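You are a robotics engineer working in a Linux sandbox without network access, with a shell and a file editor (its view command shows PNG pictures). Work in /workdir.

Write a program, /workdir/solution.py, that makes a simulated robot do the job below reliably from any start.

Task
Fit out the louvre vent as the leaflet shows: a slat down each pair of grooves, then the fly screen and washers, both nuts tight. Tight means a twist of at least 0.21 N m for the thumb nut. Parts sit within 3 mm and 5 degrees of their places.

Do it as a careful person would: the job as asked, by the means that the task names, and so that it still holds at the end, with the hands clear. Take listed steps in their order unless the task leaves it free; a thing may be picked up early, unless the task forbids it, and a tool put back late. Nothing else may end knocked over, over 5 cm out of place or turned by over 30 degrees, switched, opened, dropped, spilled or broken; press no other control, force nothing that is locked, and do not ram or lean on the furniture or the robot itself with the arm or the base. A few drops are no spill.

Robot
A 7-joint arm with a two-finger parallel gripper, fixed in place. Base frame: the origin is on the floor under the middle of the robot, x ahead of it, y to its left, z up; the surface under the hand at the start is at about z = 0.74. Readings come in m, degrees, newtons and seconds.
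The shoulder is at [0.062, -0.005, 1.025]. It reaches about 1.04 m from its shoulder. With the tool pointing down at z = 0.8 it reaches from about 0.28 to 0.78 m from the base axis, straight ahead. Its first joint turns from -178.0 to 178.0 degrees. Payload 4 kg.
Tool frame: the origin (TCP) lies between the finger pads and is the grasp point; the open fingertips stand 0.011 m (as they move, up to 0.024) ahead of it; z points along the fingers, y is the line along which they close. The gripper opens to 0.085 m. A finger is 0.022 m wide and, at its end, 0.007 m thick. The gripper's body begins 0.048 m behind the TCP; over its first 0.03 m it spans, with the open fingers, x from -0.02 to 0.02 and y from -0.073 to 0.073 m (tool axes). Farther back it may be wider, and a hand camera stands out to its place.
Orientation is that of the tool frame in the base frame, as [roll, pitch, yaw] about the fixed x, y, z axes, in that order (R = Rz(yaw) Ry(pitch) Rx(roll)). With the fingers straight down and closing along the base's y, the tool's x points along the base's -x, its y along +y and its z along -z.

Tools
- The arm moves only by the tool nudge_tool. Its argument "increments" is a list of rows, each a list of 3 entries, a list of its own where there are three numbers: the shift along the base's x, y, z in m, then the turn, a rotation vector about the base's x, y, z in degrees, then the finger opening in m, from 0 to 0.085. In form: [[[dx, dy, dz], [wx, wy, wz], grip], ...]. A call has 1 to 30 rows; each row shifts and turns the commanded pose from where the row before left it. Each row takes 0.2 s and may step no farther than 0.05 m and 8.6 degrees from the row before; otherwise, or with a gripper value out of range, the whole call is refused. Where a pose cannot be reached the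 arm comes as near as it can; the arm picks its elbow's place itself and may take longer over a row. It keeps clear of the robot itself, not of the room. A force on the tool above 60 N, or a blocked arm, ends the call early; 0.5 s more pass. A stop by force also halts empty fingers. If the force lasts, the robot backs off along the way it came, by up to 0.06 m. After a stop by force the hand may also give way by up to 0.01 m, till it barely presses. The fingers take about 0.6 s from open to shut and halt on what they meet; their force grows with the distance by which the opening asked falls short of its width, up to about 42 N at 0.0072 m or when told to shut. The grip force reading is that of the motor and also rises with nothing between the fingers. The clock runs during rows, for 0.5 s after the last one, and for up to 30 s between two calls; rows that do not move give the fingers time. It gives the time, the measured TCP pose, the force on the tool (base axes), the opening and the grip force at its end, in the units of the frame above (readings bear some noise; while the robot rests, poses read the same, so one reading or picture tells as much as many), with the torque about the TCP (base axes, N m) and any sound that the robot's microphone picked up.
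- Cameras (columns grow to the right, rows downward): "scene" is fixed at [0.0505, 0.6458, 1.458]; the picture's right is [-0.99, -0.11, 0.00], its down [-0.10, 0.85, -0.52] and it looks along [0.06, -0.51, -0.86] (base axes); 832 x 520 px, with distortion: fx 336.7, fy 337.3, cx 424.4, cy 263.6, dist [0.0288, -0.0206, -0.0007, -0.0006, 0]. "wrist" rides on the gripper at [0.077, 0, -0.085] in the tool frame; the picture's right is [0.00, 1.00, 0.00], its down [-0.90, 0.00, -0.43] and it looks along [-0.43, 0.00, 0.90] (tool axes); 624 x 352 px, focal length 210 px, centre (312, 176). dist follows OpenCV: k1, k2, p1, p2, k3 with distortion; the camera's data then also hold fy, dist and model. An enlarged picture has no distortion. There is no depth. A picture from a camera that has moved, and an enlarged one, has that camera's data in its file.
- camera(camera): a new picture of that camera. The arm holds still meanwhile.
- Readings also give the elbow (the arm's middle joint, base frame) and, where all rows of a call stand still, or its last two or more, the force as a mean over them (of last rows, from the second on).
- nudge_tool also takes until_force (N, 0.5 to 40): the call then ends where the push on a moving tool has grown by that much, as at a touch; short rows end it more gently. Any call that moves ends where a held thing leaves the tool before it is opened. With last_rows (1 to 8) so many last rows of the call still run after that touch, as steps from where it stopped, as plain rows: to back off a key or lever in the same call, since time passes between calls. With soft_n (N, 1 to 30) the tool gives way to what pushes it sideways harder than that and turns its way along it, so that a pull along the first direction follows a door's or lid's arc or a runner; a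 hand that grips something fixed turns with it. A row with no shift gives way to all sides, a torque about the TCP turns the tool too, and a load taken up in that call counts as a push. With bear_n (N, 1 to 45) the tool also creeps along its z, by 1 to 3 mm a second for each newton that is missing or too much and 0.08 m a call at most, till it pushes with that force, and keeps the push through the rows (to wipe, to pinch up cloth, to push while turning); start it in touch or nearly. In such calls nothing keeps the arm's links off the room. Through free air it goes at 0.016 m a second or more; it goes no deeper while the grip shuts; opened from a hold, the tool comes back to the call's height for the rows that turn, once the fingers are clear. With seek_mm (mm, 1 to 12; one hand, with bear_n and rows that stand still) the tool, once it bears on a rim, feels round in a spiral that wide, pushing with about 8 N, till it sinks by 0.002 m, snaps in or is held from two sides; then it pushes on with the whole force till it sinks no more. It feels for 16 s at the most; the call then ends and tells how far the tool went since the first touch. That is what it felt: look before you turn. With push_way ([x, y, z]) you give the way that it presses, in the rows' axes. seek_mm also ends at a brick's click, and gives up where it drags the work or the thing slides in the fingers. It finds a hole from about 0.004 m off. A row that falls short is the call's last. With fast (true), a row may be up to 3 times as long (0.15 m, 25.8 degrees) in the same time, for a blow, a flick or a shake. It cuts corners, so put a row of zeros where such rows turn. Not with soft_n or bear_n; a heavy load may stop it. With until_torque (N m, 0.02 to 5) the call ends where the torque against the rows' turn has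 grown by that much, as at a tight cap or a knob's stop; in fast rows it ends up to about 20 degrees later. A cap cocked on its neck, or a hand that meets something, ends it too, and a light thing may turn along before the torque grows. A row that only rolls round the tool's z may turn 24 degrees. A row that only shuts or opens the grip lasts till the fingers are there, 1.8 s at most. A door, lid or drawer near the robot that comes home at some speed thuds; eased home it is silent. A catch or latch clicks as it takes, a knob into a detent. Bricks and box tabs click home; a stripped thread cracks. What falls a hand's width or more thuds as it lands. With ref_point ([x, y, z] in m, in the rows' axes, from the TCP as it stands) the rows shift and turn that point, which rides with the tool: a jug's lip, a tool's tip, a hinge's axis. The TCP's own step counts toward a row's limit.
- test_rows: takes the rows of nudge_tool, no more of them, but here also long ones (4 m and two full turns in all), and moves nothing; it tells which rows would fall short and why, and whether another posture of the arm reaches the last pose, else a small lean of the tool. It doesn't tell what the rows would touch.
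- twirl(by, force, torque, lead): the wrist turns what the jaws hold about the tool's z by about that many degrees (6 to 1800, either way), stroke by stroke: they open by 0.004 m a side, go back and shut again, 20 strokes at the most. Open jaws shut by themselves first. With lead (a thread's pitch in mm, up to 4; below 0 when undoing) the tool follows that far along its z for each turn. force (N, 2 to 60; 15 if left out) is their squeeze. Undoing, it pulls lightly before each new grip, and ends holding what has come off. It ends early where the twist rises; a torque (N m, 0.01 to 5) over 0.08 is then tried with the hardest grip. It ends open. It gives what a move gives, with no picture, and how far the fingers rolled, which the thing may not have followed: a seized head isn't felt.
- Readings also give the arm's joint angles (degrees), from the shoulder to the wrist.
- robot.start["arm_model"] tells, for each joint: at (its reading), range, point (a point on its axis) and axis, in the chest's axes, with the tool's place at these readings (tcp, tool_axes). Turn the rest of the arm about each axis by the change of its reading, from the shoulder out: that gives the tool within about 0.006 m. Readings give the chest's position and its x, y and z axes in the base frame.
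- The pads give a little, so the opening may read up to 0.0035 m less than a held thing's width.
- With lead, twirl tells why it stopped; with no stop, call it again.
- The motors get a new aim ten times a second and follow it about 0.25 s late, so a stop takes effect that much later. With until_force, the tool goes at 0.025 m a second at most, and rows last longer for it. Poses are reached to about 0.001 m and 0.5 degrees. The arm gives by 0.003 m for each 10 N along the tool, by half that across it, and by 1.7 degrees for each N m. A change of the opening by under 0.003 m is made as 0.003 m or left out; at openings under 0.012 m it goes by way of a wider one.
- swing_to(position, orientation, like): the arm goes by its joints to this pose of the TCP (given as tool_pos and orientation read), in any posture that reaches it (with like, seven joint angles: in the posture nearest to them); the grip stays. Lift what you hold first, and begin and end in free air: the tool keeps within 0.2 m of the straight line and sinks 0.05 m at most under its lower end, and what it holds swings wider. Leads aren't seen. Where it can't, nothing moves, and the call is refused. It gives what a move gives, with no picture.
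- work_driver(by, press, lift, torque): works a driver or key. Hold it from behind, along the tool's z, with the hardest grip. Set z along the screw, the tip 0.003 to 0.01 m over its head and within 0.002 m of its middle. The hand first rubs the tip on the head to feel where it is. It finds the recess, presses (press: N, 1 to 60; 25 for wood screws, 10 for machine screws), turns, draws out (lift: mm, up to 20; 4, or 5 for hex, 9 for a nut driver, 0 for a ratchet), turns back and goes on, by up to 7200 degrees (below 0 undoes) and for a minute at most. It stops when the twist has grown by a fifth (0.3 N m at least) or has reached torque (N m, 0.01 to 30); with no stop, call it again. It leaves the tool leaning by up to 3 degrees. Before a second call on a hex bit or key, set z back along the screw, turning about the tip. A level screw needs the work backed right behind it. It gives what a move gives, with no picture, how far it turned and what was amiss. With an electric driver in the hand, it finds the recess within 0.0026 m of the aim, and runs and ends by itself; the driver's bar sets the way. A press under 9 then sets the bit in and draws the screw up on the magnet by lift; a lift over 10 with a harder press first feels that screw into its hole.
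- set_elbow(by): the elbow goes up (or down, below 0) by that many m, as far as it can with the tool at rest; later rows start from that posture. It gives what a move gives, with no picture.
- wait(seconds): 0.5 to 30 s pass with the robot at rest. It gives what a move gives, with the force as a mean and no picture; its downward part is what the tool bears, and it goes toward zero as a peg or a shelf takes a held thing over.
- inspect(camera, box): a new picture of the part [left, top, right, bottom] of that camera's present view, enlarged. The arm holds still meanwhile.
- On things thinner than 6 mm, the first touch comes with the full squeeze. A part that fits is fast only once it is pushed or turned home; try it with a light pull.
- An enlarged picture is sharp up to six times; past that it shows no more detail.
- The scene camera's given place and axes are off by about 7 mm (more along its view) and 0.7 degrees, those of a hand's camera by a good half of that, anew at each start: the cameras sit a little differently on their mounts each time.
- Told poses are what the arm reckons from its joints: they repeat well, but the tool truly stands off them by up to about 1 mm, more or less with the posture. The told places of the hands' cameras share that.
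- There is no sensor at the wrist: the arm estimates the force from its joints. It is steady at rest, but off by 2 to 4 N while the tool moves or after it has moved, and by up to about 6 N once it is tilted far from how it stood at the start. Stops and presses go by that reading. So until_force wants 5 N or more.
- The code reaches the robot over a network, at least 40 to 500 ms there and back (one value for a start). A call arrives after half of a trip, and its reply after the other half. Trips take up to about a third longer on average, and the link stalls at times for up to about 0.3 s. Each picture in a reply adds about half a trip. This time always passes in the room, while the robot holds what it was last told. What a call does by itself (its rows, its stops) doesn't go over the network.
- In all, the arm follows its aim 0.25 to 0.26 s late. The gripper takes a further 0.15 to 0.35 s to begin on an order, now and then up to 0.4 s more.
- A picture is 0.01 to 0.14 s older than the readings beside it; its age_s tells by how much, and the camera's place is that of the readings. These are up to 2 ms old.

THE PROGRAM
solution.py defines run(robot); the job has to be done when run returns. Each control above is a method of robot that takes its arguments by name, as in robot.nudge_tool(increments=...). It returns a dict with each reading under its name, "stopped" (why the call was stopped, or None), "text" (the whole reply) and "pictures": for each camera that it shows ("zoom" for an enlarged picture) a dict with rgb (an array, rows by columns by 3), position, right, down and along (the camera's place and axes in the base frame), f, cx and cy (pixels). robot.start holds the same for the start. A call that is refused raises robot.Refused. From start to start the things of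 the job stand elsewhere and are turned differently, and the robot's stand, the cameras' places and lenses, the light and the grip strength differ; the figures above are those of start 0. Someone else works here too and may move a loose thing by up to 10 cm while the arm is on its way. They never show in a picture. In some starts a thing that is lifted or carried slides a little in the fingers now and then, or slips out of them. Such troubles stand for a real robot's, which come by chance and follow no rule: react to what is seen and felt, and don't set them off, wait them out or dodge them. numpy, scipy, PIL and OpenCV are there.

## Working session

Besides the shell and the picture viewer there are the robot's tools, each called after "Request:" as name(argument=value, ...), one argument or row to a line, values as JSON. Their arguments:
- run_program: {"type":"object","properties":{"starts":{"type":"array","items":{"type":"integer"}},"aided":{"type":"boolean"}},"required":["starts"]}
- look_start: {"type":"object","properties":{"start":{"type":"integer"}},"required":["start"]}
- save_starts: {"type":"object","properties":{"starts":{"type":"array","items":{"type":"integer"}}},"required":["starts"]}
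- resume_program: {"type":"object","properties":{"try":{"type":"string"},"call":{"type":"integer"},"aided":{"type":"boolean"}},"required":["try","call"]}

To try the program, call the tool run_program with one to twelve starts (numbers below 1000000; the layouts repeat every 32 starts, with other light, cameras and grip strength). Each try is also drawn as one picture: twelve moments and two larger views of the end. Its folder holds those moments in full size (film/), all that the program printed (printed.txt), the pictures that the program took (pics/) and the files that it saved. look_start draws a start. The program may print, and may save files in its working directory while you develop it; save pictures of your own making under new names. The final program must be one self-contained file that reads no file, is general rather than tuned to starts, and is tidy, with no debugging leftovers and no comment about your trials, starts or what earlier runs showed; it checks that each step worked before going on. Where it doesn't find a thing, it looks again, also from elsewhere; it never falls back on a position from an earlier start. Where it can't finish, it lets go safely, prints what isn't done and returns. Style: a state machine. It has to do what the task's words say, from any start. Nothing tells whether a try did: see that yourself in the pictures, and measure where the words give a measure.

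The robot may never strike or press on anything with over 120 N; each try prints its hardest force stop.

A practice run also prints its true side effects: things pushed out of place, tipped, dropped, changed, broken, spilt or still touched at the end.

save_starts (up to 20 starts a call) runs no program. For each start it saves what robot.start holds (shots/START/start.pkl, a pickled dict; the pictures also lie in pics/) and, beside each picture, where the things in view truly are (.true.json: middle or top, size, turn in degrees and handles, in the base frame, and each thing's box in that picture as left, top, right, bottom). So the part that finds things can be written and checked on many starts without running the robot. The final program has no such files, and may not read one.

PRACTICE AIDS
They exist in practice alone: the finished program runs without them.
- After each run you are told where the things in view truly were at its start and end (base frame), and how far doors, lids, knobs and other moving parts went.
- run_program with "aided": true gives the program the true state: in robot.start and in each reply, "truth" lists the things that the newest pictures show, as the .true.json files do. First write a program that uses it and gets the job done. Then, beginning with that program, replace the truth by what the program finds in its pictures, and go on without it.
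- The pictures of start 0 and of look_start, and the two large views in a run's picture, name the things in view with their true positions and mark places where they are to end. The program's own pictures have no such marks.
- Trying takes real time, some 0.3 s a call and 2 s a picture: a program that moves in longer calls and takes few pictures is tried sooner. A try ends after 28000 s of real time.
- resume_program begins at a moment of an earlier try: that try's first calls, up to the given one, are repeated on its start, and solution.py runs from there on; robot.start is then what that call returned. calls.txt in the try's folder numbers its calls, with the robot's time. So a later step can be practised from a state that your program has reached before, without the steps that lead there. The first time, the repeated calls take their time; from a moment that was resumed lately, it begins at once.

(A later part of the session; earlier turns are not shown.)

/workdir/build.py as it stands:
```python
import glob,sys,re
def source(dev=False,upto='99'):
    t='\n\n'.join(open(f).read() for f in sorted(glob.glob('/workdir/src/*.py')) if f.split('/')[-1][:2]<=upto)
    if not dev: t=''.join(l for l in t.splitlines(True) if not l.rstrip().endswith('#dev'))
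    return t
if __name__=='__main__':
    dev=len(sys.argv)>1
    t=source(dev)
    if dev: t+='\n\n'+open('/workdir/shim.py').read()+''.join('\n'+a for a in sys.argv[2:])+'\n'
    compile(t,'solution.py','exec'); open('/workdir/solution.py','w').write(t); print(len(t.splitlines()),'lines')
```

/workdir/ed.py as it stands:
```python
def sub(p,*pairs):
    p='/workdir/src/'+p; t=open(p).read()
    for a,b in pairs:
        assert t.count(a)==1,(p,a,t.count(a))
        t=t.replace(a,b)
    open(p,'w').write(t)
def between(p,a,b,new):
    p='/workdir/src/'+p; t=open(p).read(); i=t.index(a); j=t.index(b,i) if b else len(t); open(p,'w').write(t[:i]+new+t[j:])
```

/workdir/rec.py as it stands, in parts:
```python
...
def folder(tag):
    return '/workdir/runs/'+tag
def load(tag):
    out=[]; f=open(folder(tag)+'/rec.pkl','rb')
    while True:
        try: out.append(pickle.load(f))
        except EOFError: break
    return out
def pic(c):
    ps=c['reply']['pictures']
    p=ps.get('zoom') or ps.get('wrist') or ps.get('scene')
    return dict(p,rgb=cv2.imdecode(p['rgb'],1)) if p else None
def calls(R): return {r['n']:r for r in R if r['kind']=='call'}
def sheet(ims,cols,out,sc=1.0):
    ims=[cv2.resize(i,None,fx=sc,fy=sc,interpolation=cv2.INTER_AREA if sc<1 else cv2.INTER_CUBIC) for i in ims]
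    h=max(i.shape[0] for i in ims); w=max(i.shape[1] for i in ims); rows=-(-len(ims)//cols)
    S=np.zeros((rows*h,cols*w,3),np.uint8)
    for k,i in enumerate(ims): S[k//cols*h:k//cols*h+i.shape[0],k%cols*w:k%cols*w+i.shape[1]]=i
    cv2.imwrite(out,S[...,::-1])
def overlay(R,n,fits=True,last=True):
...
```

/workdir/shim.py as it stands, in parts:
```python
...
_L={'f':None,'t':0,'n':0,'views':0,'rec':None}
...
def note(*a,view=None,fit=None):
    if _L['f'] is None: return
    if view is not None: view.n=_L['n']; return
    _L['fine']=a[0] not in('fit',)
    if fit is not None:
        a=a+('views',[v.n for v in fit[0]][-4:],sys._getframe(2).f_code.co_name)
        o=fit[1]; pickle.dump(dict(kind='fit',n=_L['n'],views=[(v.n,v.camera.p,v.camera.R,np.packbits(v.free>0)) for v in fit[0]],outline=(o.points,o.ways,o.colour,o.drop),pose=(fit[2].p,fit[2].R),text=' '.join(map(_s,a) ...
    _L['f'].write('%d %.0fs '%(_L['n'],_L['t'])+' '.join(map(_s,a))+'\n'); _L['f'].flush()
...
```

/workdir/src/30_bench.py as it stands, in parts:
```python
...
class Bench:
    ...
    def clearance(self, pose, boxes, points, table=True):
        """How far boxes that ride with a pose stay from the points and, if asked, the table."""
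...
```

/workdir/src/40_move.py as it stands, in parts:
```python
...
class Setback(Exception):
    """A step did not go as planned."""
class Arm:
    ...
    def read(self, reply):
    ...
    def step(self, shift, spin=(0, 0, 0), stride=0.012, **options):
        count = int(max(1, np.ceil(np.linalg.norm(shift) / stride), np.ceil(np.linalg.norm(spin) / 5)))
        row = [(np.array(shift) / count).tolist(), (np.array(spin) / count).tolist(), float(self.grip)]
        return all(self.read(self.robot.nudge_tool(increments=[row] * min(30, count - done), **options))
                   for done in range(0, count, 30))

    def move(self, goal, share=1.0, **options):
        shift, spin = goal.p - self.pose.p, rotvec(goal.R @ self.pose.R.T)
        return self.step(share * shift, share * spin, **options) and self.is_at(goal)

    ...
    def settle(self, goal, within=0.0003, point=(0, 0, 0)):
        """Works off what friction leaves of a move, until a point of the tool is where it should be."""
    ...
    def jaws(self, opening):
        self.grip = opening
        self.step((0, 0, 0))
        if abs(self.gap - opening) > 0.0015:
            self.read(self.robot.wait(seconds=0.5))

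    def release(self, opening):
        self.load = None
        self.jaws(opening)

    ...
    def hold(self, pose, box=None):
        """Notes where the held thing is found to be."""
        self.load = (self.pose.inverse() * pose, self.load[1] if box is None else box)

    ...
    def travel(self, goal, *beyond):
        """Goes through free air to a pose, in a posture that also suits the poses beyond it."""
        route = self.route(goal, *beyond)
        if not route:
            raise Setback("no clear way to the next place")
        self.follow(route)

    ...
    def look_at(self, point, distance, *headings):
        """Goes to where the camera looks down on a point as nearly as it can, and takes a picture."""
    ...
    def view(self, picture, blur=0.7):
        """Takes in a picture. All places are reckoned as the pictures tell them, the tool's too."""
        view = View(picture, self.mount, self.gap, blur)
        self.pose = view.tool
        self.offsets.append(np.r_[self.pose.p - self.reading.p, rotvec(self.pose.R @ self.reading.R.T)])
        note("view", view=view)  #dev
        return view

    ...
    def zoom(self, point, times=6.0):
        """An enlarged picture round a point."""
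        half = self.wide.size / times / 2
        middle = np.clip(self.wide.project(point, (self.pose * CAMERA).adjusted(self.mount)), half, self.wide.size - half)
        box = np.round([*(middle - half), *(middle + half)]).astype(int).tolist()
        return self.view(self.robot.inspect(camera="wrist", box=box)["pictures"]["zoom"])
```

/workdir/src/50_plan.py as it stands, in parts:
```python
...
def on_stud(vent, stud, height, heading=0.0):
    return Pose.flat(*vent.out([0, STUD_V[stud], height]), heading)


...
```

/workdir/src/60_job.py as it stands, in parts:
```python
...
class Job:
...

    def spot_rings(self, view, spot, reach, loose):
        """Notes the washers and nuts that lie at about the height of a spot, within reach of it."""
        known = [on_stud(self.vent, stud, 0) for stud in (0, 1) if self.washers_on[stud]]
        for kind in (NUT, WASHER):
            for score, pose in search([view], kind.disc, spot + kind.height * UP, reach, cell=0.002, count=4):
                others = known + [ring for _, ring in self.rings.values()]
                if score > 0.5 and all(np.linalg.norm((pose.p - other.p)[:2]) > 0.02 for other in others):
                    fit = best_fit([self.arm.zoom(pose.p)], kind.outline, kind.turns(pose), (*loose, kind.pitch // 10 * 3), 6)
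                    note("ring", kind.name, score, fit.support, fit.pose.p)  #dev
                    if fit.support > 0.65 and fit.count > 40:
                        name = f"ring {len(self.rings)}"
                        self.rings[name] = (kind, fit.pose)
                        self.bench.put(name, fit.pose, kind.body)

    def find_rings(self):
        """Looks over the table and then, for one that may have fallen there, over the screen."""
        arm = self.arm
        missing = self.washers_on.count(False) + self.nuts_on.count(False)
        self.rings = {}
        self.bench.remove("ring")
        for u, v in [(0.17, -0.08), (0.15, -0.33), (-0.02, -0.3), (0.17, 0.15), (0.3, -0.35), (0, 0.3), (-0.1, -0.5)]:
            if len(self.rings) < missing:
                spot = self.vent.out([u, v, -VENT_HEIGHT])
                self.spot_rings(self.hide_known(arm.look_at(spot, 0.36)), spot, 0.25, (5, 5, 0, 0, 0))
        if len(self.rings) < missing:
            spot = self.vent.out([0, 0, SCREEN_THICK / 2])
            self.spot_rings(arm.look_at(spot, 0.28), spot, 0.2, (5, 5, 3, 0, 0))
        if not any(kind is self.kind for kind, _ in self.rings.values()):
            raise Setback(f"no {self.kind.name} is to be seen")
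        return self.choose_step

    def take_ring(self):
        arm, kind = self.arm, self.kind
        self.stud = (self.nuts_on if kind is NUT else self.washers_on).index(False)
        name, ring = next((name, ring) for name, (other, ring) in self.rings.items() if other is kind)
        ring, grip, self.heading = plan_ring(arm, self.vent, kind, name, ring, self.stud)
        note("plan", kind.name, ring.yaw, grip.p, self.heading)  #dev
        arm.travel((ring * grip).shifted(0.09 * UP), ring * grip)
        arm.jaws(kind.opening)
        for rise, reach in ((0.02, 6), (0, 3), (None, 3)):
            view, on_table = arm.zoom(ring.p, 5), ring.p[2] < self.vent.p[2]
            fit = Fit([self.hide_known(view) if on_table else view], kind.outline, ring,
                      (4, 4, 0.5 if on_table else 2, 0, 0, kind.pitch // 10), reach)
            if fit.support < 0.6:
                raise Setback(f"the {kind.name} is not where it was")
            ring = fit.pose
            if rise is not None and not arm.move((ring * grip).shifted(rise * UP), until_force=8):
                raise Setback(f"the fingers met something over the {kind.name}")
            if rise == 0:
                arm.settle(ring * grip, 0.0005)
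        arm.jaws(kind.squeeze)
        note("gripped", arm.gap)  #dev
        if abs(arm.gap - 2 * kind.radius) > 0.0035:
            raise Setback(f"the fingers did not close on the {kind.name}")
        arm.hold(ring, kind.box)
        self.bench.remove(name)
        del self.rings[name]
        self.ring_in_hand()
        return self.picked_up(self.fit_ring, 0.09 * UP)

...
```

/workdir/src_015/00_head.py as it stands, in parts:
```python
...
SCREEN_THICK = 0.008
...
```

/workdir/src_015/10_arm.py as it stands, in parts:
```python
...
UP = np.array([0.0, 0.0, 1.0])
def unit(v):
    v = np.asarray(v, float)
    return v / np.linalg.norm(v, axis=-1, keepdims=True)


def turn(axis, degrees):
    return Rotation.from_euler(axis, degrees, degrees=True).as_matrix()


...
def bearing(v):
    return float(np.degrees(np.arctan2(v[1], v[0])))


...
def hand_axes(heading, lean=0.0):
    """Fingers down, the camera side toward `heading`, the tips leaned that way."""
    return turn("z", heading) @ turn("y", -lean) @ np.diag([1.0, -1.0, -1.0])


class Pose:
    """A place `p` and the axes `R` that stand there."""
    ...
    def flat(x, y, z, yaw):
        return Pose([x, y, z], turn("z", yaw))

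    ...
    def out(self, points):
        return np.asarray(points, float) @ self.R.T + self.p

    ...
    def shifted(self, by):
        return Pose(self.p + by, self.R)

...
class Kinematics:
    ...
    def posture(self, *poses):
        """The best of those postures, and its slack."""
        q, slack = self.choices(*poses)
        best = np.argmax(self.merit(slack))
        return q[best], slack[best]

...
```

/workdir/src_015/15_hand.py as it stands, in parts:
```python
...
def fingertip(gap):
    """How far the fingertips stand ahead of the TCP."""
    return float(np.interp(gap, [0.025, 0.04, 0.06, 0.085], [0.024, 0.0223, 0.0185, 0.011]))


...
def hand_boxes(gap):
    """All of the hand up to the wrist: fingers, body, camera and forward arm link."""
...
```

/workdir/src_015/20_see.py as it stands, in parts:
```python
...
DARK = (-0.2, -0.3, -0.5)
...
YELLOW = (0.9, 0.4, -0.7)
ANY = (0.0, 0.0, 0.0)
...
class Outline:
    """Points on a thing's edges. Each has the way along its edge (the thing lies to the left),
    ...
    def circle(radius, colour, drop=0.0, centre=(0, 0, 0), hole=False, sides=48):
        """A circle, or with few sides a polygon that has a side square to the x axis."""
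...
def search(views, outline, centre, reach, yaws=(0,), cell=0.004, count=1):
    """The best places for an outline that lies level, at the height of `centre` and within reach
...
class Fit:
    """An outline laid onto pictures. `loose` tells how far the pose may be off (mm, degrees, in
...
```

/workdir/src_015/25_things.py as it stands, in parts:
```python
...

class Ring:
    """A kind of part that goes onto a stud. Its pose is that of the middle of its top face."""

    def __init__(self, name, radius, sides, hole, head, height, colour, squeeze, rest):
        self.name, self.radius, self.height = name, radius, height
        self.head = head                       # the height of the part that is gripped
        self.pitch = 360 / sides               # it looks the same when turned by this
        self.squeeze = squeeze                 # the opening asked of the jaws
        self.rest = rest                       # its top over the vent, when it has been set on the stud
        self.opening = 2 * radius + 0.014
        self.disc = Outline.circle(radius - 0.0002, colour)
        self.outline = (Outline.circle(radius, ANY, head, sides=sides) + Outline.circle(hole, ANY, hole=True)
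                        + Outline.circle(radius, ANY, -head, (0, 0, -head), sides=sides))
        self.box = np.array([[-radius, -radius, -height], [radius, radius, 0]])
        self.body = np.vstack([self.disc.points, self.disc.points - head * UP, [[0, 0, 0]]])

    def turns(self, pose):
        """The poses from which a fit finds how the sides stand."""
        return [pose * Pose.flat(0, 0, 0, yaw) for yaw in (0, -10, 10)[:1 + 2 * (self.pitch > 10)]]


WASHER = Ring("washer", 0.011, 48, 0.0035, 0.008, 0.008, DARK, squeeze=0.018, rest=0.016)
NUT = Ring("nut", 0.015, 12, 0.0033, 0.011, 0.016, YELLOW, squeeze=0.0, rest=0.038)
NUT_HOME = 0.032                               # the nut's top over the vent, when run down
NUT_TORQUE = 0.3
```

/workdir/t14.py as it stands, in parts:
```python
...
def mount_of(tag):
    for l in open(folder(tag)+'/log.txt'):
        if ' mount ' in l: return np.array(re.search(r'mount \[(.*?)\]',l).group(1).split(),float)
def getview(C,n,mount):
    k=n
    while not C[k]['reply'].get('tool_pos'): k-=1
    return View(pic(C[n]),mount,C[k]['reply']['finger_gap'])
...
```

View /workdir/v1.png

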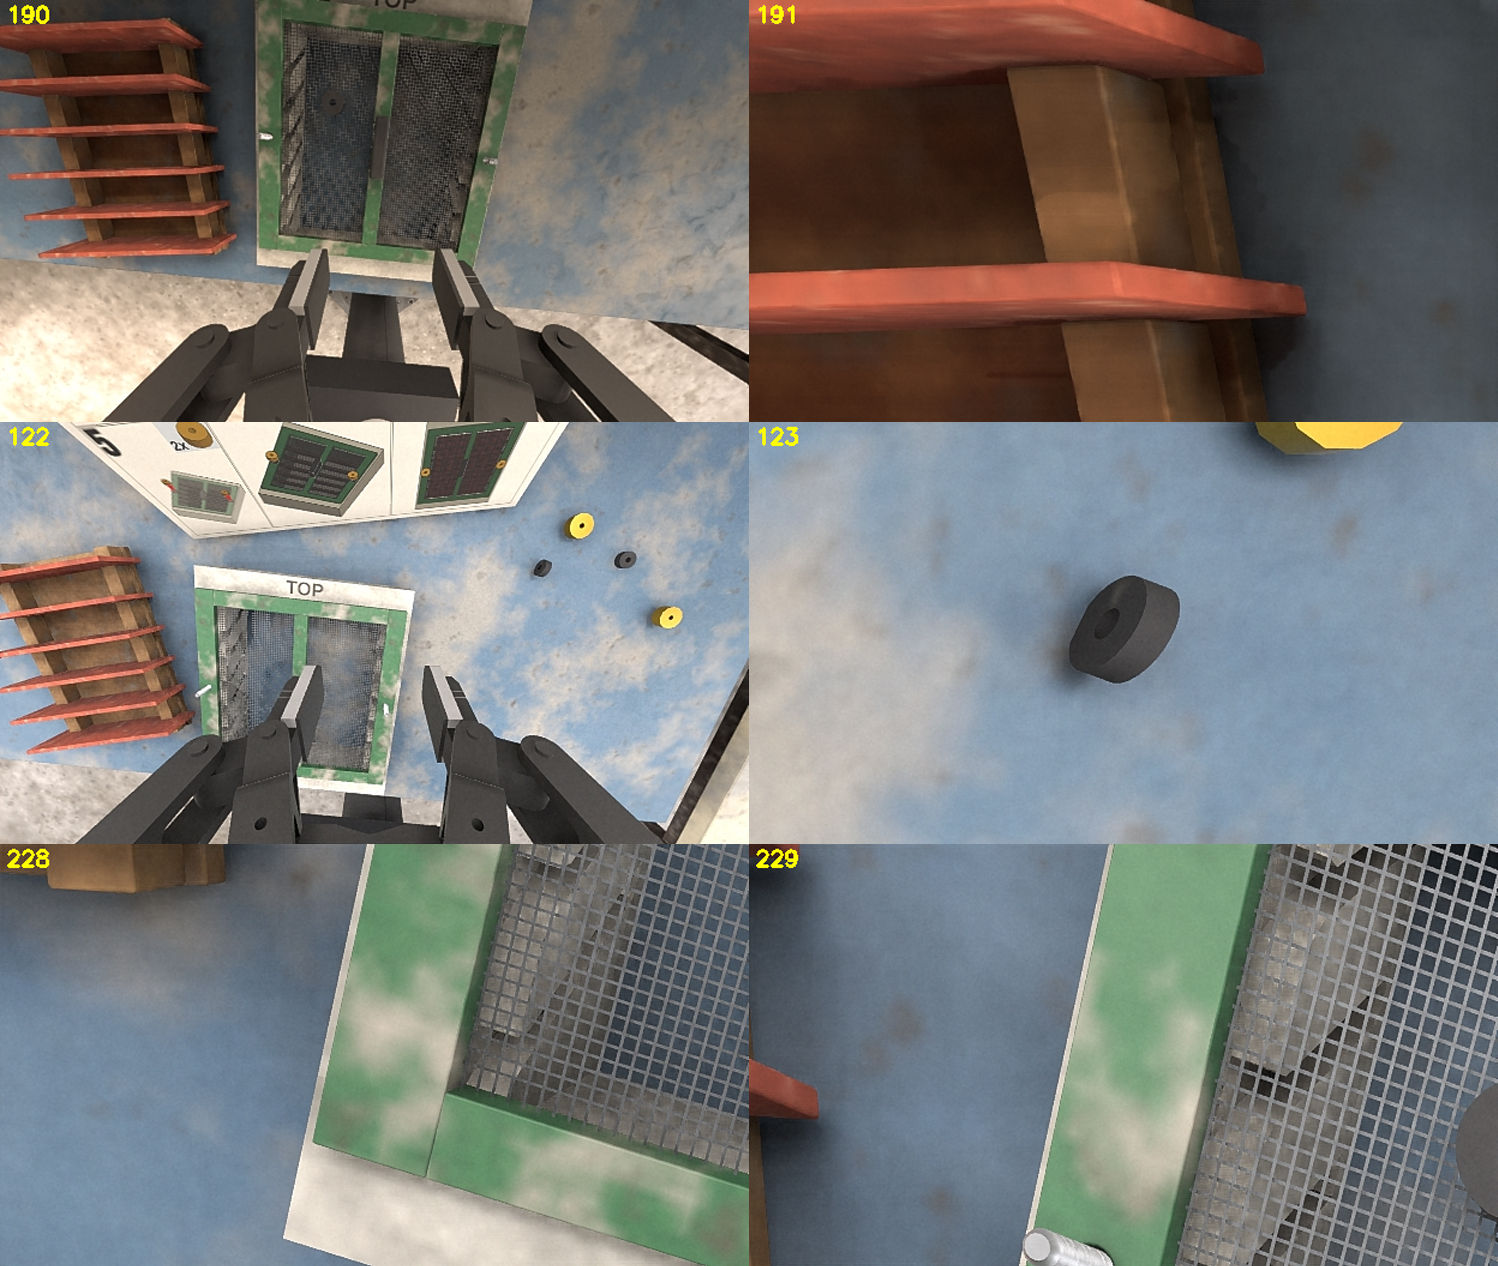

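```bash
cd /workdir && cat > /tmp/e.py <<'E'
import sys; sys.path.insert(0,'/workdir')
from ed import *
between('25_things.py','class Ring:',None,'''class Ring:
    """A kind of part that goes onto a stud. Its pose is that of the middle of its top face."""

    def __init__(self, name, radius, sides, hole, head, boss, colour, squeeze, rest):
        self.name, self.radius = name, radius
        self.head = head                       # the height of the part that is gripped
        self.height = head + boss[1]           # with the boss under it
        self.pitch = 360 / sides               # it looks the same when turned by this
        self.squeeze = squeeze                 # the opening asked of the jaws
        self.rest = rest                       # its top over the vent, when it has been set on the stud
        self.opening = 2 * radius + 0.014
        self.disc = Outline.circle(radius - 0.0002, colour)
        rim = Outline.circle(radius, ANY, head, sides=sides) + Outline.circle(radius, ANY, -head, -head * UP, sides=sides)
        self.outline = rim + Outline.circle(hole, ANY, hole=True)
        self.faces = [(self.outline, self.height, Pose([0, 0, 0]))]     # each with its height and the ring's pose in it
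        if boss[1]:
            under = rim + Outline.circle(boss[0], ANY, boss[1], boss[1] * UP) + Outline.circle(hole, ANY, 0, boss[1] * UP, True)
            self.faces.append((under, head, Pose(-head * UP, turn("x", 180))))
        self.box = np.array([[-radius, -radius, -self.height], [radius, radius, 0]])
        self.body = np.vstack([self.disc.points, self.disc.points - head * UP, [[0, 0, 0]]])

    def turns(self, pose):
        """The poses from which a fit finds how the sides stand."""
        return [pose * Pose.flat(0, 0, 0, yaw) for yaw in (0, -10, 10)[:1 + 2 * (self.pitch > 10)]]

    def resting(self, view, point, floor, sink):
        """The pose of a ring that shows at a point, either way up or on its rim, on a floor
        whose height is known to `sink` mm; or None."""
        ray, fits = point - view.camera.p, []

        def at(height):
            return point + ray * (floor + height - point[2]) / ray[2]

        for outline, height, ring in self.faces:
            starts = [(pose, (5, 5, sink, 0, 0, self.pitch // 10 * 3)) for pose in self.turns(Pose(at(height)))]
            starts += [(Pose(at(self.radius), turn("ZY", [yaw, 90])) * Pose(self.head / 2 * UP), (sink, 5, 5, 15, 0, 0))
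                       for yaw in bearing(-ray) + np.arange(-75, 76, 30)]
            fits += [(Fit([view], outline, pose, loose, 6), ring) for pose, loose in starts]
        fit, ring = max(fits, key=lambda found: found[0].count * found[0].support)
        note("ring", self.name, fit.support, fit.count, (fit.pose * ring).p, (fit.pose * ring).R[:, 2])  #dev
        return fit.pose * ring if fit.support > 0.65 and fit.count > 40 else None


WASHER = Ring("washer", 0.011, 48, 0.0035, 0.008, (0, 0), DARK, squeeze=0.018, rest=0.016)
NUT = Ring("nut", 0.015, 12, 0.0033, 0.011, (0.008, 0.005), YELLOW, squeeze=0.0, rest=0.038)
NUT_HOME = 0.032                               # the nut's top over the vent, when run down
NUT_TORQUE = 0.3
''')
t=open('/workdir/src/50_plan.py').read()
t+='''

def plan_righting(arm, kind, name, ring):
    """The tool's poses that take a toppled ring across its width, and that set it down a quarter turn
    nearer to right side up."""
    middle, floor = ring.out(-kind.head / 2 * UP), ring.out(kind.body)[:, 2].min()
    flipped, facing = ring.R[2, 2] < -0.7, bearing(ring.R[:, 2])
    hand, points = hand_boxes(kind.opening), arm.bench.points(name)
    for swing in (80,) if flipped else (70, 55, 40):
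        ways = []
        for low in (-20, -10, 0):
            for heading, leans in ([(ring.yaw + turned, (low, low + swing)) for turned in range(0, 360, 30)] if flipped
                                   else [(facing, (low, low + swing)), (facing + 180, (low + swing, low))]):
                first, last = (hand_axes(heading, lean) for lean in leans)
                past = min(0.006, (middle[2] - floor - 0.002 - 0.011 * abs(first[2, 0])) / -first[2, 2])
                back = Pose((past - fingertip(2 * kind.radius)) * UP)
                take, put = Pose(middle, first) * back, Pose([*middle[:2], floor + kind.radius + 0.003], last) * back
                way = [take.shifted(0.06 * UP), take, put, put.shifted(0.06 * UP)]
                if past > -0.001 and all(arm.bench.clearance(tool, hand, points) > 0.0015 for tool in way):
                    ways.append((min(arm.kin.posture(*way)[1], 20) + 1000 * past, take, put))
        if ways and max(way[0] for way in ways) > 8:
            return max(ways, key=lambda way: way[0])[1:]
    raise Setback(f"the hand has no room to right the {kind.name}")
'''
open('/workdir/src/50_plan.py','w').write(t)
between('60_job.py','    def spot_rings(self','    def find_rings(self):','''    def spot_rings(self, view, spot, reach, sink):
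        """Notes the washers and nuts that lie at the height of a spot, to `sink` mm, and within reach of it."""
        known = [on_stud(self.vent, stud, 0) for stud in (0, 1) if self.washers_on[stud]]
        for kind in (NUT, WASHER):
            for score, pose in search([view], kind.disc, spot + kind.height * UP, reach, cell=0.002, count=4):
                others = known + [ring for _, ring in self.rings.values()]
                if score > 0.5 and all(np.linalg.norm((pose.p - other.p)[:2]) > 0.02 for other in others):
                    ring = kind.resting(self.arm.zoom(pose.p), pose.p, spot[2], sink)
                    if ring:
                        name = f"ring {len(self.rings)}"
                        self.rings[name] = (kind, ring)
                        self.bench.put(name, ring, kind.body)

''')
sub('60_job.py',("spot, 0.25, (5, 5, 0, 0, 0))","spot, 0.25, 0)"),("spot, 0.2, (5, 5, 3, 0, 0))","spot, 0.16, 3)"),
('''    def take_ring(self):
        arm, kind = self.arm, self.kind
        self.stud = (self.nuts_on if kind is NUT else self.washers_on).index(False)
        name, ring = next((name, ring) for name, (other, ring) in self.rings.items() if other is kind)
''','''    def next_ring(self):
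        return next((name, ring) for name, (kind, ring) in self.rings.items() if kind is self.kind)

    def right_ring(self):
        """Turns a ring that stands on its rim or lies upside down, and lets it settle."""
        arm, kind = self.arm, self.kind
        take, put = plan_righting(arm, kind, *self.next_ring())
        arm.jaws(kind.opening)
        arm.travel(take.shifted(0.06 * UP), take, put)
        if not (arm.move(take, stride=0.006, until_force=10) and arm.settle(take, 0.0006)):
            raise Setback(f"the fingers met something over the {kind.name}")
        self.grip_ring()
        arm.step(0.02 * UP)
        arm.move(put.shifted(0.015 * UP))
        arm.move(put, until_force=10)
        arm.release(kind.opening)
        arm.step(0.06 * UP)
        raise Setback(f"the {kind.name} had toppled and has been turned")

    def grip_ring(self):
        self.arm.jaws(self.kind.squeeze)
        note("gripped", self.arm.gap)  #dev
        if abs(self.arm.gap - 2 * self.kind.radius) > 0.0035:
            raise Setback(f"the fingers did not close on the {self.kind.name}")

    def take_ring(self):
        arm, kind = self.arm, self.kind
        self.stud = (self.nuts_on if kind is NUT else self.washers_on).index(False)
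        name, ring = self.next_ring()
        if ring.R[2, 2] < 0.9:
            return self.right_ring
'''),
('''        arm.jaws(kind.squeeze)
        note("gripped", arm.gap)  #dev
        if abs(arm.gap - 2 * kind.radius) > 0.0035:
            raise Setback(f"the fingers did not close on the {kind.name}")
        arm.hold(ring''','''        self.grip_ring()
        arm.hold(ring'''))
E
python /tmp/e.py && cat > t29.py <<'E'
from t14 import *
import copy,time
for tag,n,floor,c in (('017_start14',190,.799,(.55,.05)),('017_start2',None,.799,(.5,.15))):
    R=load(tag); C=calls(R); m=mount_of(tag)
    if n is None: n=max(k for k in C if k<232 and C[k]['name']=='camera')
    v=getview(C,n,m); spot=np.r_[c,floor+.008]
    print(tag,n,[(round(float(s),2),p.p[:2].round(3)) for s,p in search([v],WASHER.disc,spot,.16,cell=.002,count=4)])
    w=copy.copy(v); g=v.rgb.mean(2); w.rgb=np.dstack([8*cv2.GaussianBlur(abs(g-cv2.GaussianBlur(g,(0,0),1.5)),(0,0),1.2)]*3)
    print('   tex',[(round(float(s),2),p.p[:2].round(3)) for s,p in search([w],WASHER.disc,spot,.16,cell=.002,count=4)])
    w.rgb=cv2.dilate(v.rgb,np.ones((3,3)))
    print('   dil',[(round(float(s),2),p.p[:2].round(3)) for s,p in search([w],WASHER.disc,spot,.16,cell=.002,count=4)])
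    w.rgb=cv2.morphologyEx(pic(C[n])['rgb'].astype(np.float32),cv2.MORPH_CLOSE,np.ones((4,4)))
    print('   close',[(round(float(s),2),p.p[:2].round(3)) for s,p in search([w],WASHER.disc,spot,.16,cell=.002,count=4)])
for n,p in ((123,(.6967,-.1533,.749)),(130,(.6957,-.1524,.749)),(129,(.7193,-.262,.749))):
    t=time.time(); r=WASHER.resting(getview(C,n,m),np.array(p),.741,0); print(n,r and (r.p,r.R[:,2]),time.time()-t)
for n,p in ((127,(.6514,-.3397,.757)),(128,(.7514,-.1821,.757))):
    t=time.time(); r=NUT.resting(getview(C,n,m),np.array(p),.741,0); print(n,r and (r.p,r.R[:,2]),time.time()-t)
E
python t29.py
```

```text
017_start14 190 [(0.48, array([0.466, 0.066])), (0.47, array([ 0.648, -0.042])), (0.46, array([0.64 , 0.032])), (0.46, array([0.436, 0.16 ]))]
   tex [(0.66, array([0.442, 0.162])), (0.59, array([0.492, 0.16 ])), (0.59, array([0.534, 0.162])), (0.57, array([0.536, 0.152]))]
   dil [(0.52, array([0.438, 0.16 ])), (0.49, array([0.458, 0.066])), (0.47, array([0.64, 0.03])), (0.46, array([ 0.648, -0.04 ]))]
   close [(0.54, array([0.508, 0.122])), (0.51, array([0.552, 0.146])), (0.5, array([ 0.512, -0.046])), (0.49, array([ 0.482, -0.046]))]
017_start2 225 [(0.59, array([0.536, 0.198])), (0.47, array([0.388, 0.138])), (0.47, array([0.388, 0.242])), (0.47, array([0.58 , 0.134]))]
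   tex [(0.63, array([0.514, 0.264])), (0.58, array([0.424, 0.264])), (0.58, array([0.516, 0.038])), (0.57, array([0.61, 0.04]))]
   dil [(0.63, array([0.538, 0.2  ])), (0.49, array([0.612, 0.04 ])), (0.48, array([0.388, 0.14 ])), (0.46, array([0.52 , 0.154]))]
   close [(0.64, array([0.538, 0.198])), (0.47, array([0.384, 0.136])), (0.47, array([0.52 , 0.152])), (0.46, array([0.384, 0.148]))]
123 (array([ 0.69648377, -0.14619874,  0.752     ]), array([2.18642790e-01, 9.75804965e-01, 1.51003110e-16])) 0.15630888938903809
130 None 0.1526186466217041
129 (array([ 0.71935971, -0.26205557,  0.749     ]), array([0., 0., 1.])) 0.13425660133361816
127 (array([ 0.65140329, -0.33977967,  0.757     ]), array([0., 0., 1.])) 0.3711538314819336
128 (array([ 0.75142226, -0.18214789,  0.757     ]), array([0., 0., 1.])) 0.3002665042877197
```

```bash
cd /workdir && cat > /tmp/v.py <<'E'
import sys; sys.path.insert(0,'/workdir')
from rec import *
ims=[]
for tag in ('015_start5','014_start12','014_start16','014_start20'):
    R=load(tag); C=calls(R)
    n=max(n for n in C if C[n]['name']=='camera'); ims.append(overlay(R,n,False)[:260,150:480])
sheet(ims,4,'/workdir/v1.png',1.2)
E
python /tmp/v.py
```

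```text
(no output)
```

View /workdir/v1.png

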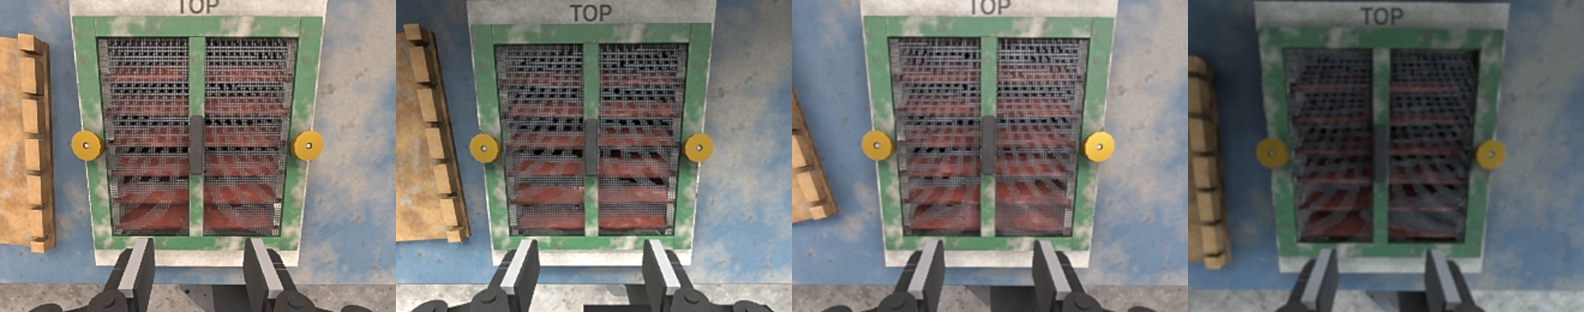

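```bash
cd /workdir && cat > /tmp/e.py <<'E'
import sys; sys.path.insert(0,'/workdir')
from ed import *
sub('60_job.py',('''        if len(self.rings) < missing:
            spot = self.vent.out([0, 0, SCREEN_THICK / 2])
            self.spot_rings(arm.look_at(spot, 0.28), spot, 0.16, 3)
''','''        if len(self.rings) < missing:
            arm.look_at(self.vent.p, 0.28, self.vent.yaw)
            for spot in self.vent.out([[u, 0, SCREEN_THICK / 2] for u in (-0.08, 0, 0.08)]):
                view = arm.zoom(spot, 2.7)
                view.rgb = cv2.morphologyEx(view.rgb, cv2.MORPH_CLOSE, np.ones((9, 9)))     # fills in the mesh
                self.spot_rings(view, spot, 0.15, 3)
'''))
t=open('/workdir/shim.py').read()
t+='''_right=plan_righting
def plan_righting(arm,kind,name,ring):
    if kind is NUT and _L.pop('wrong',0) and abs(ring.R[2,2])<0.5: ring=ring*Pose(-kind.head*UP,turn('x',180))
    return _right(arm,kind,name,ring)
'''
open('/workdir/shim.py','w').write(t)
E
python /tmp/e.py; python build.py dev "_L['skip']=1" "_L['wrong']=1" "_L['max_lifts']=7" "_L['drop']={2:[((0,0,0.02),(0,0,0)),((0.04,0.05,0.04,0),(0,0,0))],4:[((0,0,0),(0,-65,0)),((0,0,-0.075),(0,0,0))],6:[((0,0,0),(0,-65,0)),((0,0,-0.075),(0,0,0))]}"
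```

```text
1938 lines
```

Request:
run_program(
  starts=[14,3],
  aided=true,
)

```text
start 14: the program ran to its end; ended at 486 s after 410 calls; force stops 0; side effects: none; picture: runs/018_start14/film.png
truly, at the start (base frame, m): louvre slat middle [0.401, 0.33, 0.775], turned -82.0 degrees; louvre slat middle [0.447, 0.337, 0.775], turned -82.0 degrees; louvre slat middle [0.493, 0.343, 0.775], turned -82.0 degrees; louvre slat middle [0.538, 0.349, 0.775], turned -82.0 degrees; louvre slat middle [0.584, 0.355, 0.775], turned -82.0 degrees; louvre slat middle [0.629, 0.362, 0.775], turned -82.0 degrees; fly screen middle [0.546, -0.313, 0.755], turned 103.0 degrees; rubber washer middle [0.762, 0.115, 0.744], turned -72.0 degrees; rubber washer middle [0.769, -0.236, 0.744], turned 154.0 degrees; thumb nut middle [0.784, -0.303, 0.748], turned -165.0 degrees; thumb nut middle [0.778, -0.088, 0.748], turned -113.0 degrees; slat rack middle [0.515, 0.346, 0.753], turned -82.0 degrees
truly, at the end (base frame, m): louvre slat middle [0.401, 0.33, 0.775], turned -82.0 degrees; louvre slat middle [0.447, 0.337, 0.775], turned -82.0 degrees; louvre slat middle [0.493, 0.343, 0.775], turned -82.0 degrees; louvre slat middle [0.538, 0.349, 0.775], turned -82.0 degrees; louvre slat middle [0.584, 0.355, 0.775], turned -82.0 degrees; louvre slat middle [0.629, 0.362, 0.775], turned -82.0 degrees; fly screen middle [0.55, 0.05, 0.81], turned 90.0 degrees; rubber washer middle [0.588, 0.1, 0.803], turned -78.0 degrees; rubber washer middle [0.55, 0.163, 0.807], turned 95.0 degrees; thumb nut middle [0.784, -0.303, 0.748], turned -165.0 degrees; thumb nut middle [0.778, -0.088, 0.748], turned -113.0 degrees; slat rack middle [0.515, 0.346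, 0.753], turned -82.0 degrees; louvre frame middle [0.55, 0.05, 0.782], turned -90.0 degrees
setback: slipped (test)
setback: no washer is to be seen
setback: no washer is to be seen
setback: no washer is to be seen
setback: no washer is to be seen
setback: no washer is to be seen
setback: no washer is to be seen
setback: no washer is to be seen
setback: no washer is to be seen
setback: no washer is to be seen
not done: left nut, tightening the left nut, right washer, right nut, tightening the right nut

start 3: the program ran to its end; ended at 727 s after 489 calls; force stops 0; side effects: none; picture: runs/018_start3/film.png
truly, at the start (base frame, m): louvre slat middle [0.345, 0.493, 0.775], turned -97.0 degrees; louvre slat middle [0.391, 0.487, 0.775], turned -97.0 degrees; louvre slat middle [0.437, 0.482, 0.775], turned -97.0 degrees; louvre slat middle [0.482, 0.476, 0.775], turned -97.0 degrees; louvre slat middle [0.528, 0.471, 0.775], turned -97.0 degrees; louvre slat middle [0.574, 0.465, 0.775], turned -97.0 degrees; fly screen middle [0.436, -0.137, 0.755], turned -92.0 degrees; rubber washer middle [0.757, -0.087, 0.744], turned 150.0 degrees; rubber washer middle [0.604, -0.092, 0.744], turned -78.0 degrees; thumb nut middle [0.716, -0.231, 0.748], turned -160.0 degrees; thumb nut middle [0.608, -0.245, 0.748], turned -163.0 degrees; louvre frame middle [0.45, 0.15, 0.782], turned -90.0 degrees
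truly, at the end (base frame, m): louvre slat middle [0.345, 0.493, 0.775], turned -97.0 degrees; louvre slat middle [0.391, 0.487, 0.775], turned -97.0 degrees; louvre slat middle [0.437, 0.482, 0.775], turned -97.0 degrees; louvre slat middle [0.482, 0.476, 0.775], turned -97.0 degrees; louvre slat middle [0.528, 0.471, 0.775], turned -97.0 degrees; louvre slat middle [0.574, 0.465, 0.775], turned -97.0 degrees; fly screen middle [0.449, 0.151, 0.81], turned -90.0 degrees; rubber washer middle [0.449, 0.264, 0.807], turned 64.0 degrees; rubber washer middle [0.491, 0.201, 0.803], turned -84.0 degrees; thumb nut middle [0.716, -0.231, 0.748], turned -160.0 degrees; thumb nut middle [0.608, -0.245, 0.748], turned -163.0 degrees
setback: slipped (test)
setback: the fingers did not close on the washer
setback: no washer is to be seen
setback: no washer is to be seen
setback: no washer is to be seen
setback: no washer is to be seen
setback: no washer is to be seen
setback: no washer is to be seen
setback: no washer is to be seen
setback: no washer is to be seen
not done: left nut, tightening the left nut, right washer, right nut, tightening the right nut
```

```bash
cd /workdir && grep -E " ring (washer|nut)|SETBACK|gripped|STATE (take|right)" runs/018_start3/log.txt | awk '$1>90 && $1<215' | grep -vE " ring (washer|nut) 0\.[0-3]" | cut -c1-150; cat > /tmp/v.py <<'E'
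import sys; sys.path.insert(0,'/workdir')
from t14 import *
ims=[]
for tag,c in (('018_start14',(.588,.1)),('018_start3',(.491,.201))):
    R=load(tag); C=calls(R); m=mount_of(tag)
    ns=[n for n in C if C[n]['name']=='inspect' and 500<pic(C[n])['f']<620][:3]; print(ns)
    for n in ns[1:]:
        v=getview(C,n,m); v.rgb=cv2.morphologyEx(v.rgb,cv2.MORPH_CLOSE,np.ones((9,9)))
        print(n,[(round(float(s),2),p.p[:2].round(3)) for s,p in search([v],WASHER.disc,np.r_[c,.807],.15,cell=.002,count=4)])
    ims+=[overlay(R,n,False),v.rgb.astype(np.uint8)]
sheet(ims,2,'/workdir/v1.png',1)
E
python /tmp/v.py
```

```text
98 180s ring nut 1.00 116 [0.7158 -0.2305 0.7562] [0.0000 0.0000 1.00]
99 180s ring nut 1.00 100 [0.6079 -0.2438 0.7562] [0.0000 0.0000 1.00]
100 180s ring washer 0.9459 105 [0.7562 -0.0869 0.7482] [0.0000 0.0000 1.00]
113 196s ring washer 0.4202 50 [0.7151 -0.2162 0.7512] [-0.0664 0.9978 0.0000]
117 203s ring nut 0.4643 78 [0.4651 0.5487 0.7552] [0.9918 -0.1275 -0.0000]
118 203s ring nut 0.5536 93 [0.3457 0.5880 0.7552] [-0.8536 -0.5209 -0.0000]
119 203s ring nut 0.6369 107 [0.3896 0.5885 0.7552] [-0.9596 -0.2812 -0.0000]
124 203s ring washer 0.4167 50 [0.4239 0.4274 0.7512] [0.9930 -0.1181 0.0000]
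128 216s ring nut 0.5774 97 [0.2178 -0.5512 0.7552] [0.8030 -0.5960 -0.0000]
129 216s ring washer 0.8167 98 [0.2306 -0.4675 0.7512] [-0.7126 0.7015 0.0000]
129 216s STATE take_ring
139 236s gripped 0.0203
159 266s STATE take_ring
159 266s STATE right_ring
168 293s gripped 0.0184
168 293s SETBACK the fingers did not close on the washer
181 317s ring nut 1.00 116 [0.7160 -0.2304 0.7562] [0.0000 0.0000 1.00]
182 317s ring nut 1.00 100 [0.6080 -0.2437 0.7562] [0.0000 0.0000 1.00]
201 341s ring nut 0.7500 90 [0.3575 0.5993 0.7552] [0.8534 0.5213 0.0000]
203 341s ring nut 0.6667 80 [0.4060 0.5899 0.7552] [0.9586 0.2847 0.0000]
206 341s ring washer 0.4583 55 [0.4241 0.4260 0.7512] [0.9930 -0.1183 0.0000]
207 341s ring washer 0.5417 65 [0.4429 0.5763 0.7512] [0.9928 -0.1197 0.0000]
207 341s SETBACK no washer is to be seen
[]Traceback (most recent call last):
  File "/tmp/v.py", line 10, in <module>
    ims+=[overlay(R,n,False),v.rgb.astype(np.uint8)]
                    ^
NameError: name 'n' is not defined. Did you mean: 'np'?
```

View /workdir/v1.png

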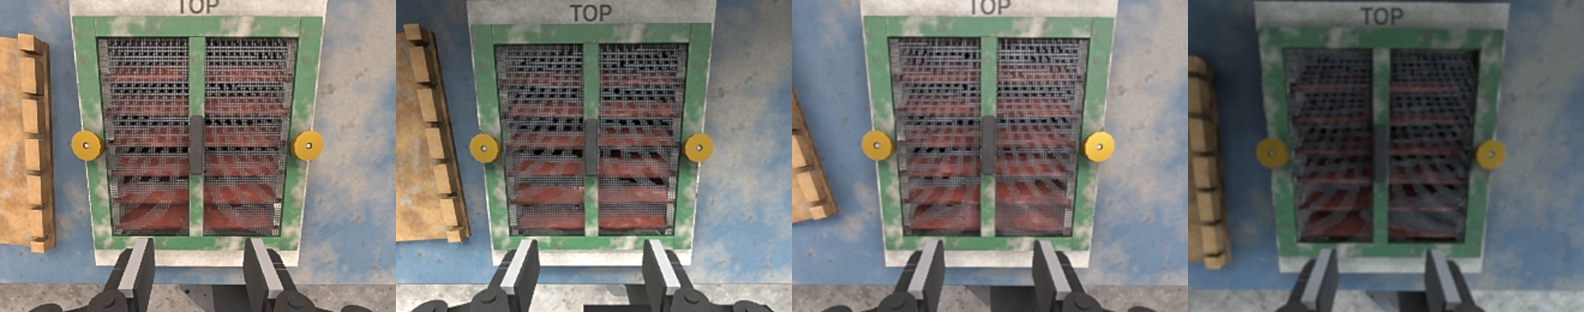

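```bash
cd /workdir && cat > t30.py <<'E'
from t14 import *
for tag in sys.argv[1:]:
    R=load(tag); C=calls(R); m=mount_of(tag); seen=[]
    for l in open(folder(tag)+'/log.txt'):
        g=re.match(r'(\d+) \d+s ring (nut|washer) (\S+) (\d+) \[(.*?)\] \[(.*?)\]',l)
        if not g or float(g[3])<0.5: continue
        p=np.array(g[5].split(),float); ax=np.array(g[6].split(),float); n=int(g[1])
        if any(np.linalg.norm(p-q)<0.01 for q in seen) or ax[2]>.9 and float(g[3])>.85: continue
        seen.append(p); v=getview(C,n,m)
        print(tag,n,g[2],g[3],g[4],p.round(3),'ax',ax.round(1),'angle %.0f'%np.degrees(np.arcsin(abs(unit(v.camera.p-p)@ax))))
E
python t30.py 018_start3 018_start14
```

```text
018_start3 118 nut 0.5536 93 [0.346 0.588 0.755] ax [-0.9 -0.5 -0. ] angle 2
018_start3 119 nut 0.6369 107 [0.39  0.588 0.755] ax [-1.  -0.3 -0. ] angle 3
018_start3 128 nut 0.5774 97 [ 0.218 -0.551  0.755] ax [ 0.8 -0.6 -0. ] angle 2
018_start3 129 washer 0.8167 98 [ 0.231 -0.468  0.751] ax [-0.7  0.7  0. ] angle 0
018_start3 201 nut 0.7500 90 [0.358 0.599 0.755] ax [0.9 0.5 0. ] angle 0
018_start3 203 nut 0.6667 80 [0.406 0.59  0.755] ax [1.  0.3 0. ] angle 0
018_start3 207 washer 0.5417 65 [0.443 0.576 0.751] ax [ 1.  -0.1  0. ] angle 3
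018_start3 241 washer 0.5083 61 [0.424 0.429 0.751] ax [ 1.  -0.1  0. ] angle 3
018_start3 246 nut 0.8167 98 [ 0.205 -0.543  0.755] ax [-0.8  0.6  0. ] angle 0
018_start3 318 nut 0.5238 88 [0.448 0.41  0.755] ax [ 1.  -0.1 -0. ] angle 1
018_start14 64 washer 0.8073 88 [0.762 0.114 0.749] ax [0. 0. 1.] angle 67
018_start14 113 nut 0.7167 86 [0.433 0.44  0.756] ax [0.6 0.8 0. ] angle 0
018_start14 114 nut 0.5655 95 [0.45  0.244 0.756] ax [-0.8  0.6 -0. ] angle 3
018_start14 115 nut 0.6159 101 [0.368 0.425 0.756] ax [-0.4 -0.9 -0. ] angle 2
018_start14 116 nut 0.7759 90 [0.408 0.221 0.756] ax [ 0.7 -0.7  0. ] angle 0
018_start14 120 washer 0.5339 63 [0.526 0.406 0.752] ax [1.  0.1 0. ] angle 3
018_start14 170 nut 0.7000 84 [0.642 0.26  0.756] ax [-0.7 -0.7  0. ] angle 0
018_start14 226 nut 0.5179 87 [0.426 0.426 0.756] ax [-0.6 -0.8 -0. ] angle 3
018_start14 285 nut 0.6220 102 [0.395 0.23  0.756] ax [-0.7  0.7 -0. ] angle 2
018_start14 291 washer 0.5583 67 [0.542 0.288 0.752] ax [1.  0.1 0. ] angle 3
```

```bash
cd /workdir && cat > /tmp/e.py <<'E'
import sys; sys.path.insert(0,'/workdir')
from ed import *
sub('25_things.py',('''        fit, ring = max(fits, key=lambda found: found[0].count * found[0].support)
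''','''        fits = [(fit, ring) for fit, ring in fits if fit.pose.R[:, 2] @ unit(ray) < -0.15]      # edge-on, any line would do
        fit, ring = max(fits, key=lambda found: found[0].count * found[0].support)
'''))
E
python /tmp/e.py; python build.py dev "_L['skip']=1" "_L['wrong']=1" "_L['max_lifts']=7" "TRIES=4" "_L['drop']={2:[((0,0,0.02),(0,0,0)),((0.04,0.05,0.04,0),(0,0,0))],4:[((0,0,0),(0,-65,0)),((0,0,-0.075),(0,0,0))],6:[((0,0,0),(0,-65,0)),((0,0,-0.075),(0,0,0))]}"
```

```text
1940 lines
```

Request:
run_program(
  starts=[14,3],
  aided=true,
)

```text
start 14: the program ran to its end; ended at 455 s after 415 calls; force stops 0; side effects: none; picture: runs/019_start14/film.png
truly, at the start (base frame, m): louvre slat middle [0.401, 0.33, 0.775], turned -82.0 degrees; louvre slat middle [0.447, 0.337, 0.775], turned -82.0 degrees; louvre slat middle [0.493, 0.343, 0.775], turned -82.0 degrees; louvre slat middle [0.538, 0.349, 0.775], turned -82.0 degrees; louvre slat middle [0.584, 0.355, 0.775], turned -82.0 degrees; louvre slat middle [0.629, 0.362, 0.775], turned -82.0 degrees; fly screen middle [0.546, -0.313, 0.755], turned 103.0 degrees; rubber washer middle [0.762, 0.115, 0.744], turned -72.0 degrees; rubber washer middle [0.769, -0.236, 0.744], turned 154.0 degrees; thumb nut middle [0.784, -0.303, 0.748], turned -165.0 degrees; thumb nut middle [0.778, -0.088, 0.748], turned -113.0 degrees; slat rack middle [0.515, 0.346, 0.753], turned -82.0 degrees
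truly, at the end (base frame, m): louvre slat middle [0.401, 0.33, 0.775], turned -82.0 degrees; louvre slat middle [0.447, 0.337, 0.775], turned -82.0 degrees; louvre slat middle [0.493, 0.343, 0.775], turned -82.0 degrees; louvre slat middle [0.538, 0.349, 0.775], turned -82.0 degrees; louvre slat middle [0.584, 0.355, 0.775], turned -82.0 degrees; louvre slat middle [0.629, 0.362, 0.775], turned -82.0 degrees; fly screen middle [0.55, 0.049, 0.81], turned 90.0 degrees; rubber washer middle [0.59, 0.1, 0.803], turned -83.0 degrees; rubber washer middle [0.55, 0.163, 0.807], turned 94.0 degrees; thumb nut middle [0.784, -0.303, 0.748], turned -165.0 degrees; thumb nut middle [0.778, -0.088, 0.748], turned -113.0 degrees; louvre frame middle [0.55, 0.05, 0.782], turned -90.0 degrees; slat rack middle [0.515, 0.346, 0.753], turned -82.0 degrees
setback: slipped (test)
setback: no washer is to be seen
setback: no washer is to be seen
setback: no washer is to be seen
setback: no washer is to be seen
setback: no washer is to be seen
not done: left nut, tightening the left nut, right washer, right nut, tightening the right nut

start 3: the program ran to its end; ended at 694 s after 469 calls; force stops 0; side effects: none; picture: runs/019_start3/film.png
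truly, at the start (base frame, m): louvre slat middle [0.345, 0.493, 0.775], turned -97.0 degrees; louvre slat middle [0.391, 0.487, 0.775], turned -97.0 degrees; louvre slat middle [0.437, 0.482, 0.775], turned -97.0 degrees; louvre slat middle [0.482, 0.476, 0.775], turned -97.0 degrees; louvre slat middle [0.528, 0.471, 0.775], turned -97.0 degrees; louvre slat middle [0.574, 0.465, 0.775], turned -97.0 degrees; fly screen middle [0.436, -0.137, 0.755], turned -92.0 degrees; rubber washer middle [0.757, -0.087, 0.744], turned 150.0 degrees; rubber washer middle [0.604, -0.092, 0.744], turned -78.0 degrees; thumb nut middle [0.716, -0.231, 0.748], turned -160.0 degrees; thumb nut middle [0.608, -0.245, 0.748], turned -163.0 degrees; louvre frame middle [0.45, 0.15, 0.782], turned -90.0 degrees
truly, at the end (base frame, m): louvre slat middle [0.345, 0.493, 0.775], turned -97.0 degrees; louvre slat middle [0.391, 0.487, 0.775], turned -97.0 degrees; louvre slat middle [0.437, 0.482, 0.775], turned -97.0 degrees; louvre slat middle [0.482, 0.476, 0.775], turned -97.0 degrees; louvre slat middle [0.528, 0.471, 0.775], turned -97.0 degrees; louvre slat middle [0.574, 0.465, 0.775], turned -97.0 degrees; fly screen middle [0.451, 0.15, 0.81], turned -90.0 degrees; rubber washer middle [0.449, 0.264, 0.807], turned 67.0 degrees; rubber washer middle [0.45, 0.037, 0.807], turned -18.0 degrees; thumb nut middle [0.744, -0.227, 0.748], turned -167.0 degrees; thumb nut middle [0.45, 0.264, 0.825], turned 135.0 degrees; louvre frame middle [0.45, 0.15, 0.782], turned -90.0 degrees; slat rack middle [0.46, 0.479, 0.753], turned -97.0 degrees; leaflet middle [0.794, 0.26, 0.873], turned -84.0 degrees
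setback: slipped (test)
setback: slipped (test)
setback: no place to look from
setback: no washer is to be seen
setback: no washer is to be seen
setback: slipped (test)
```

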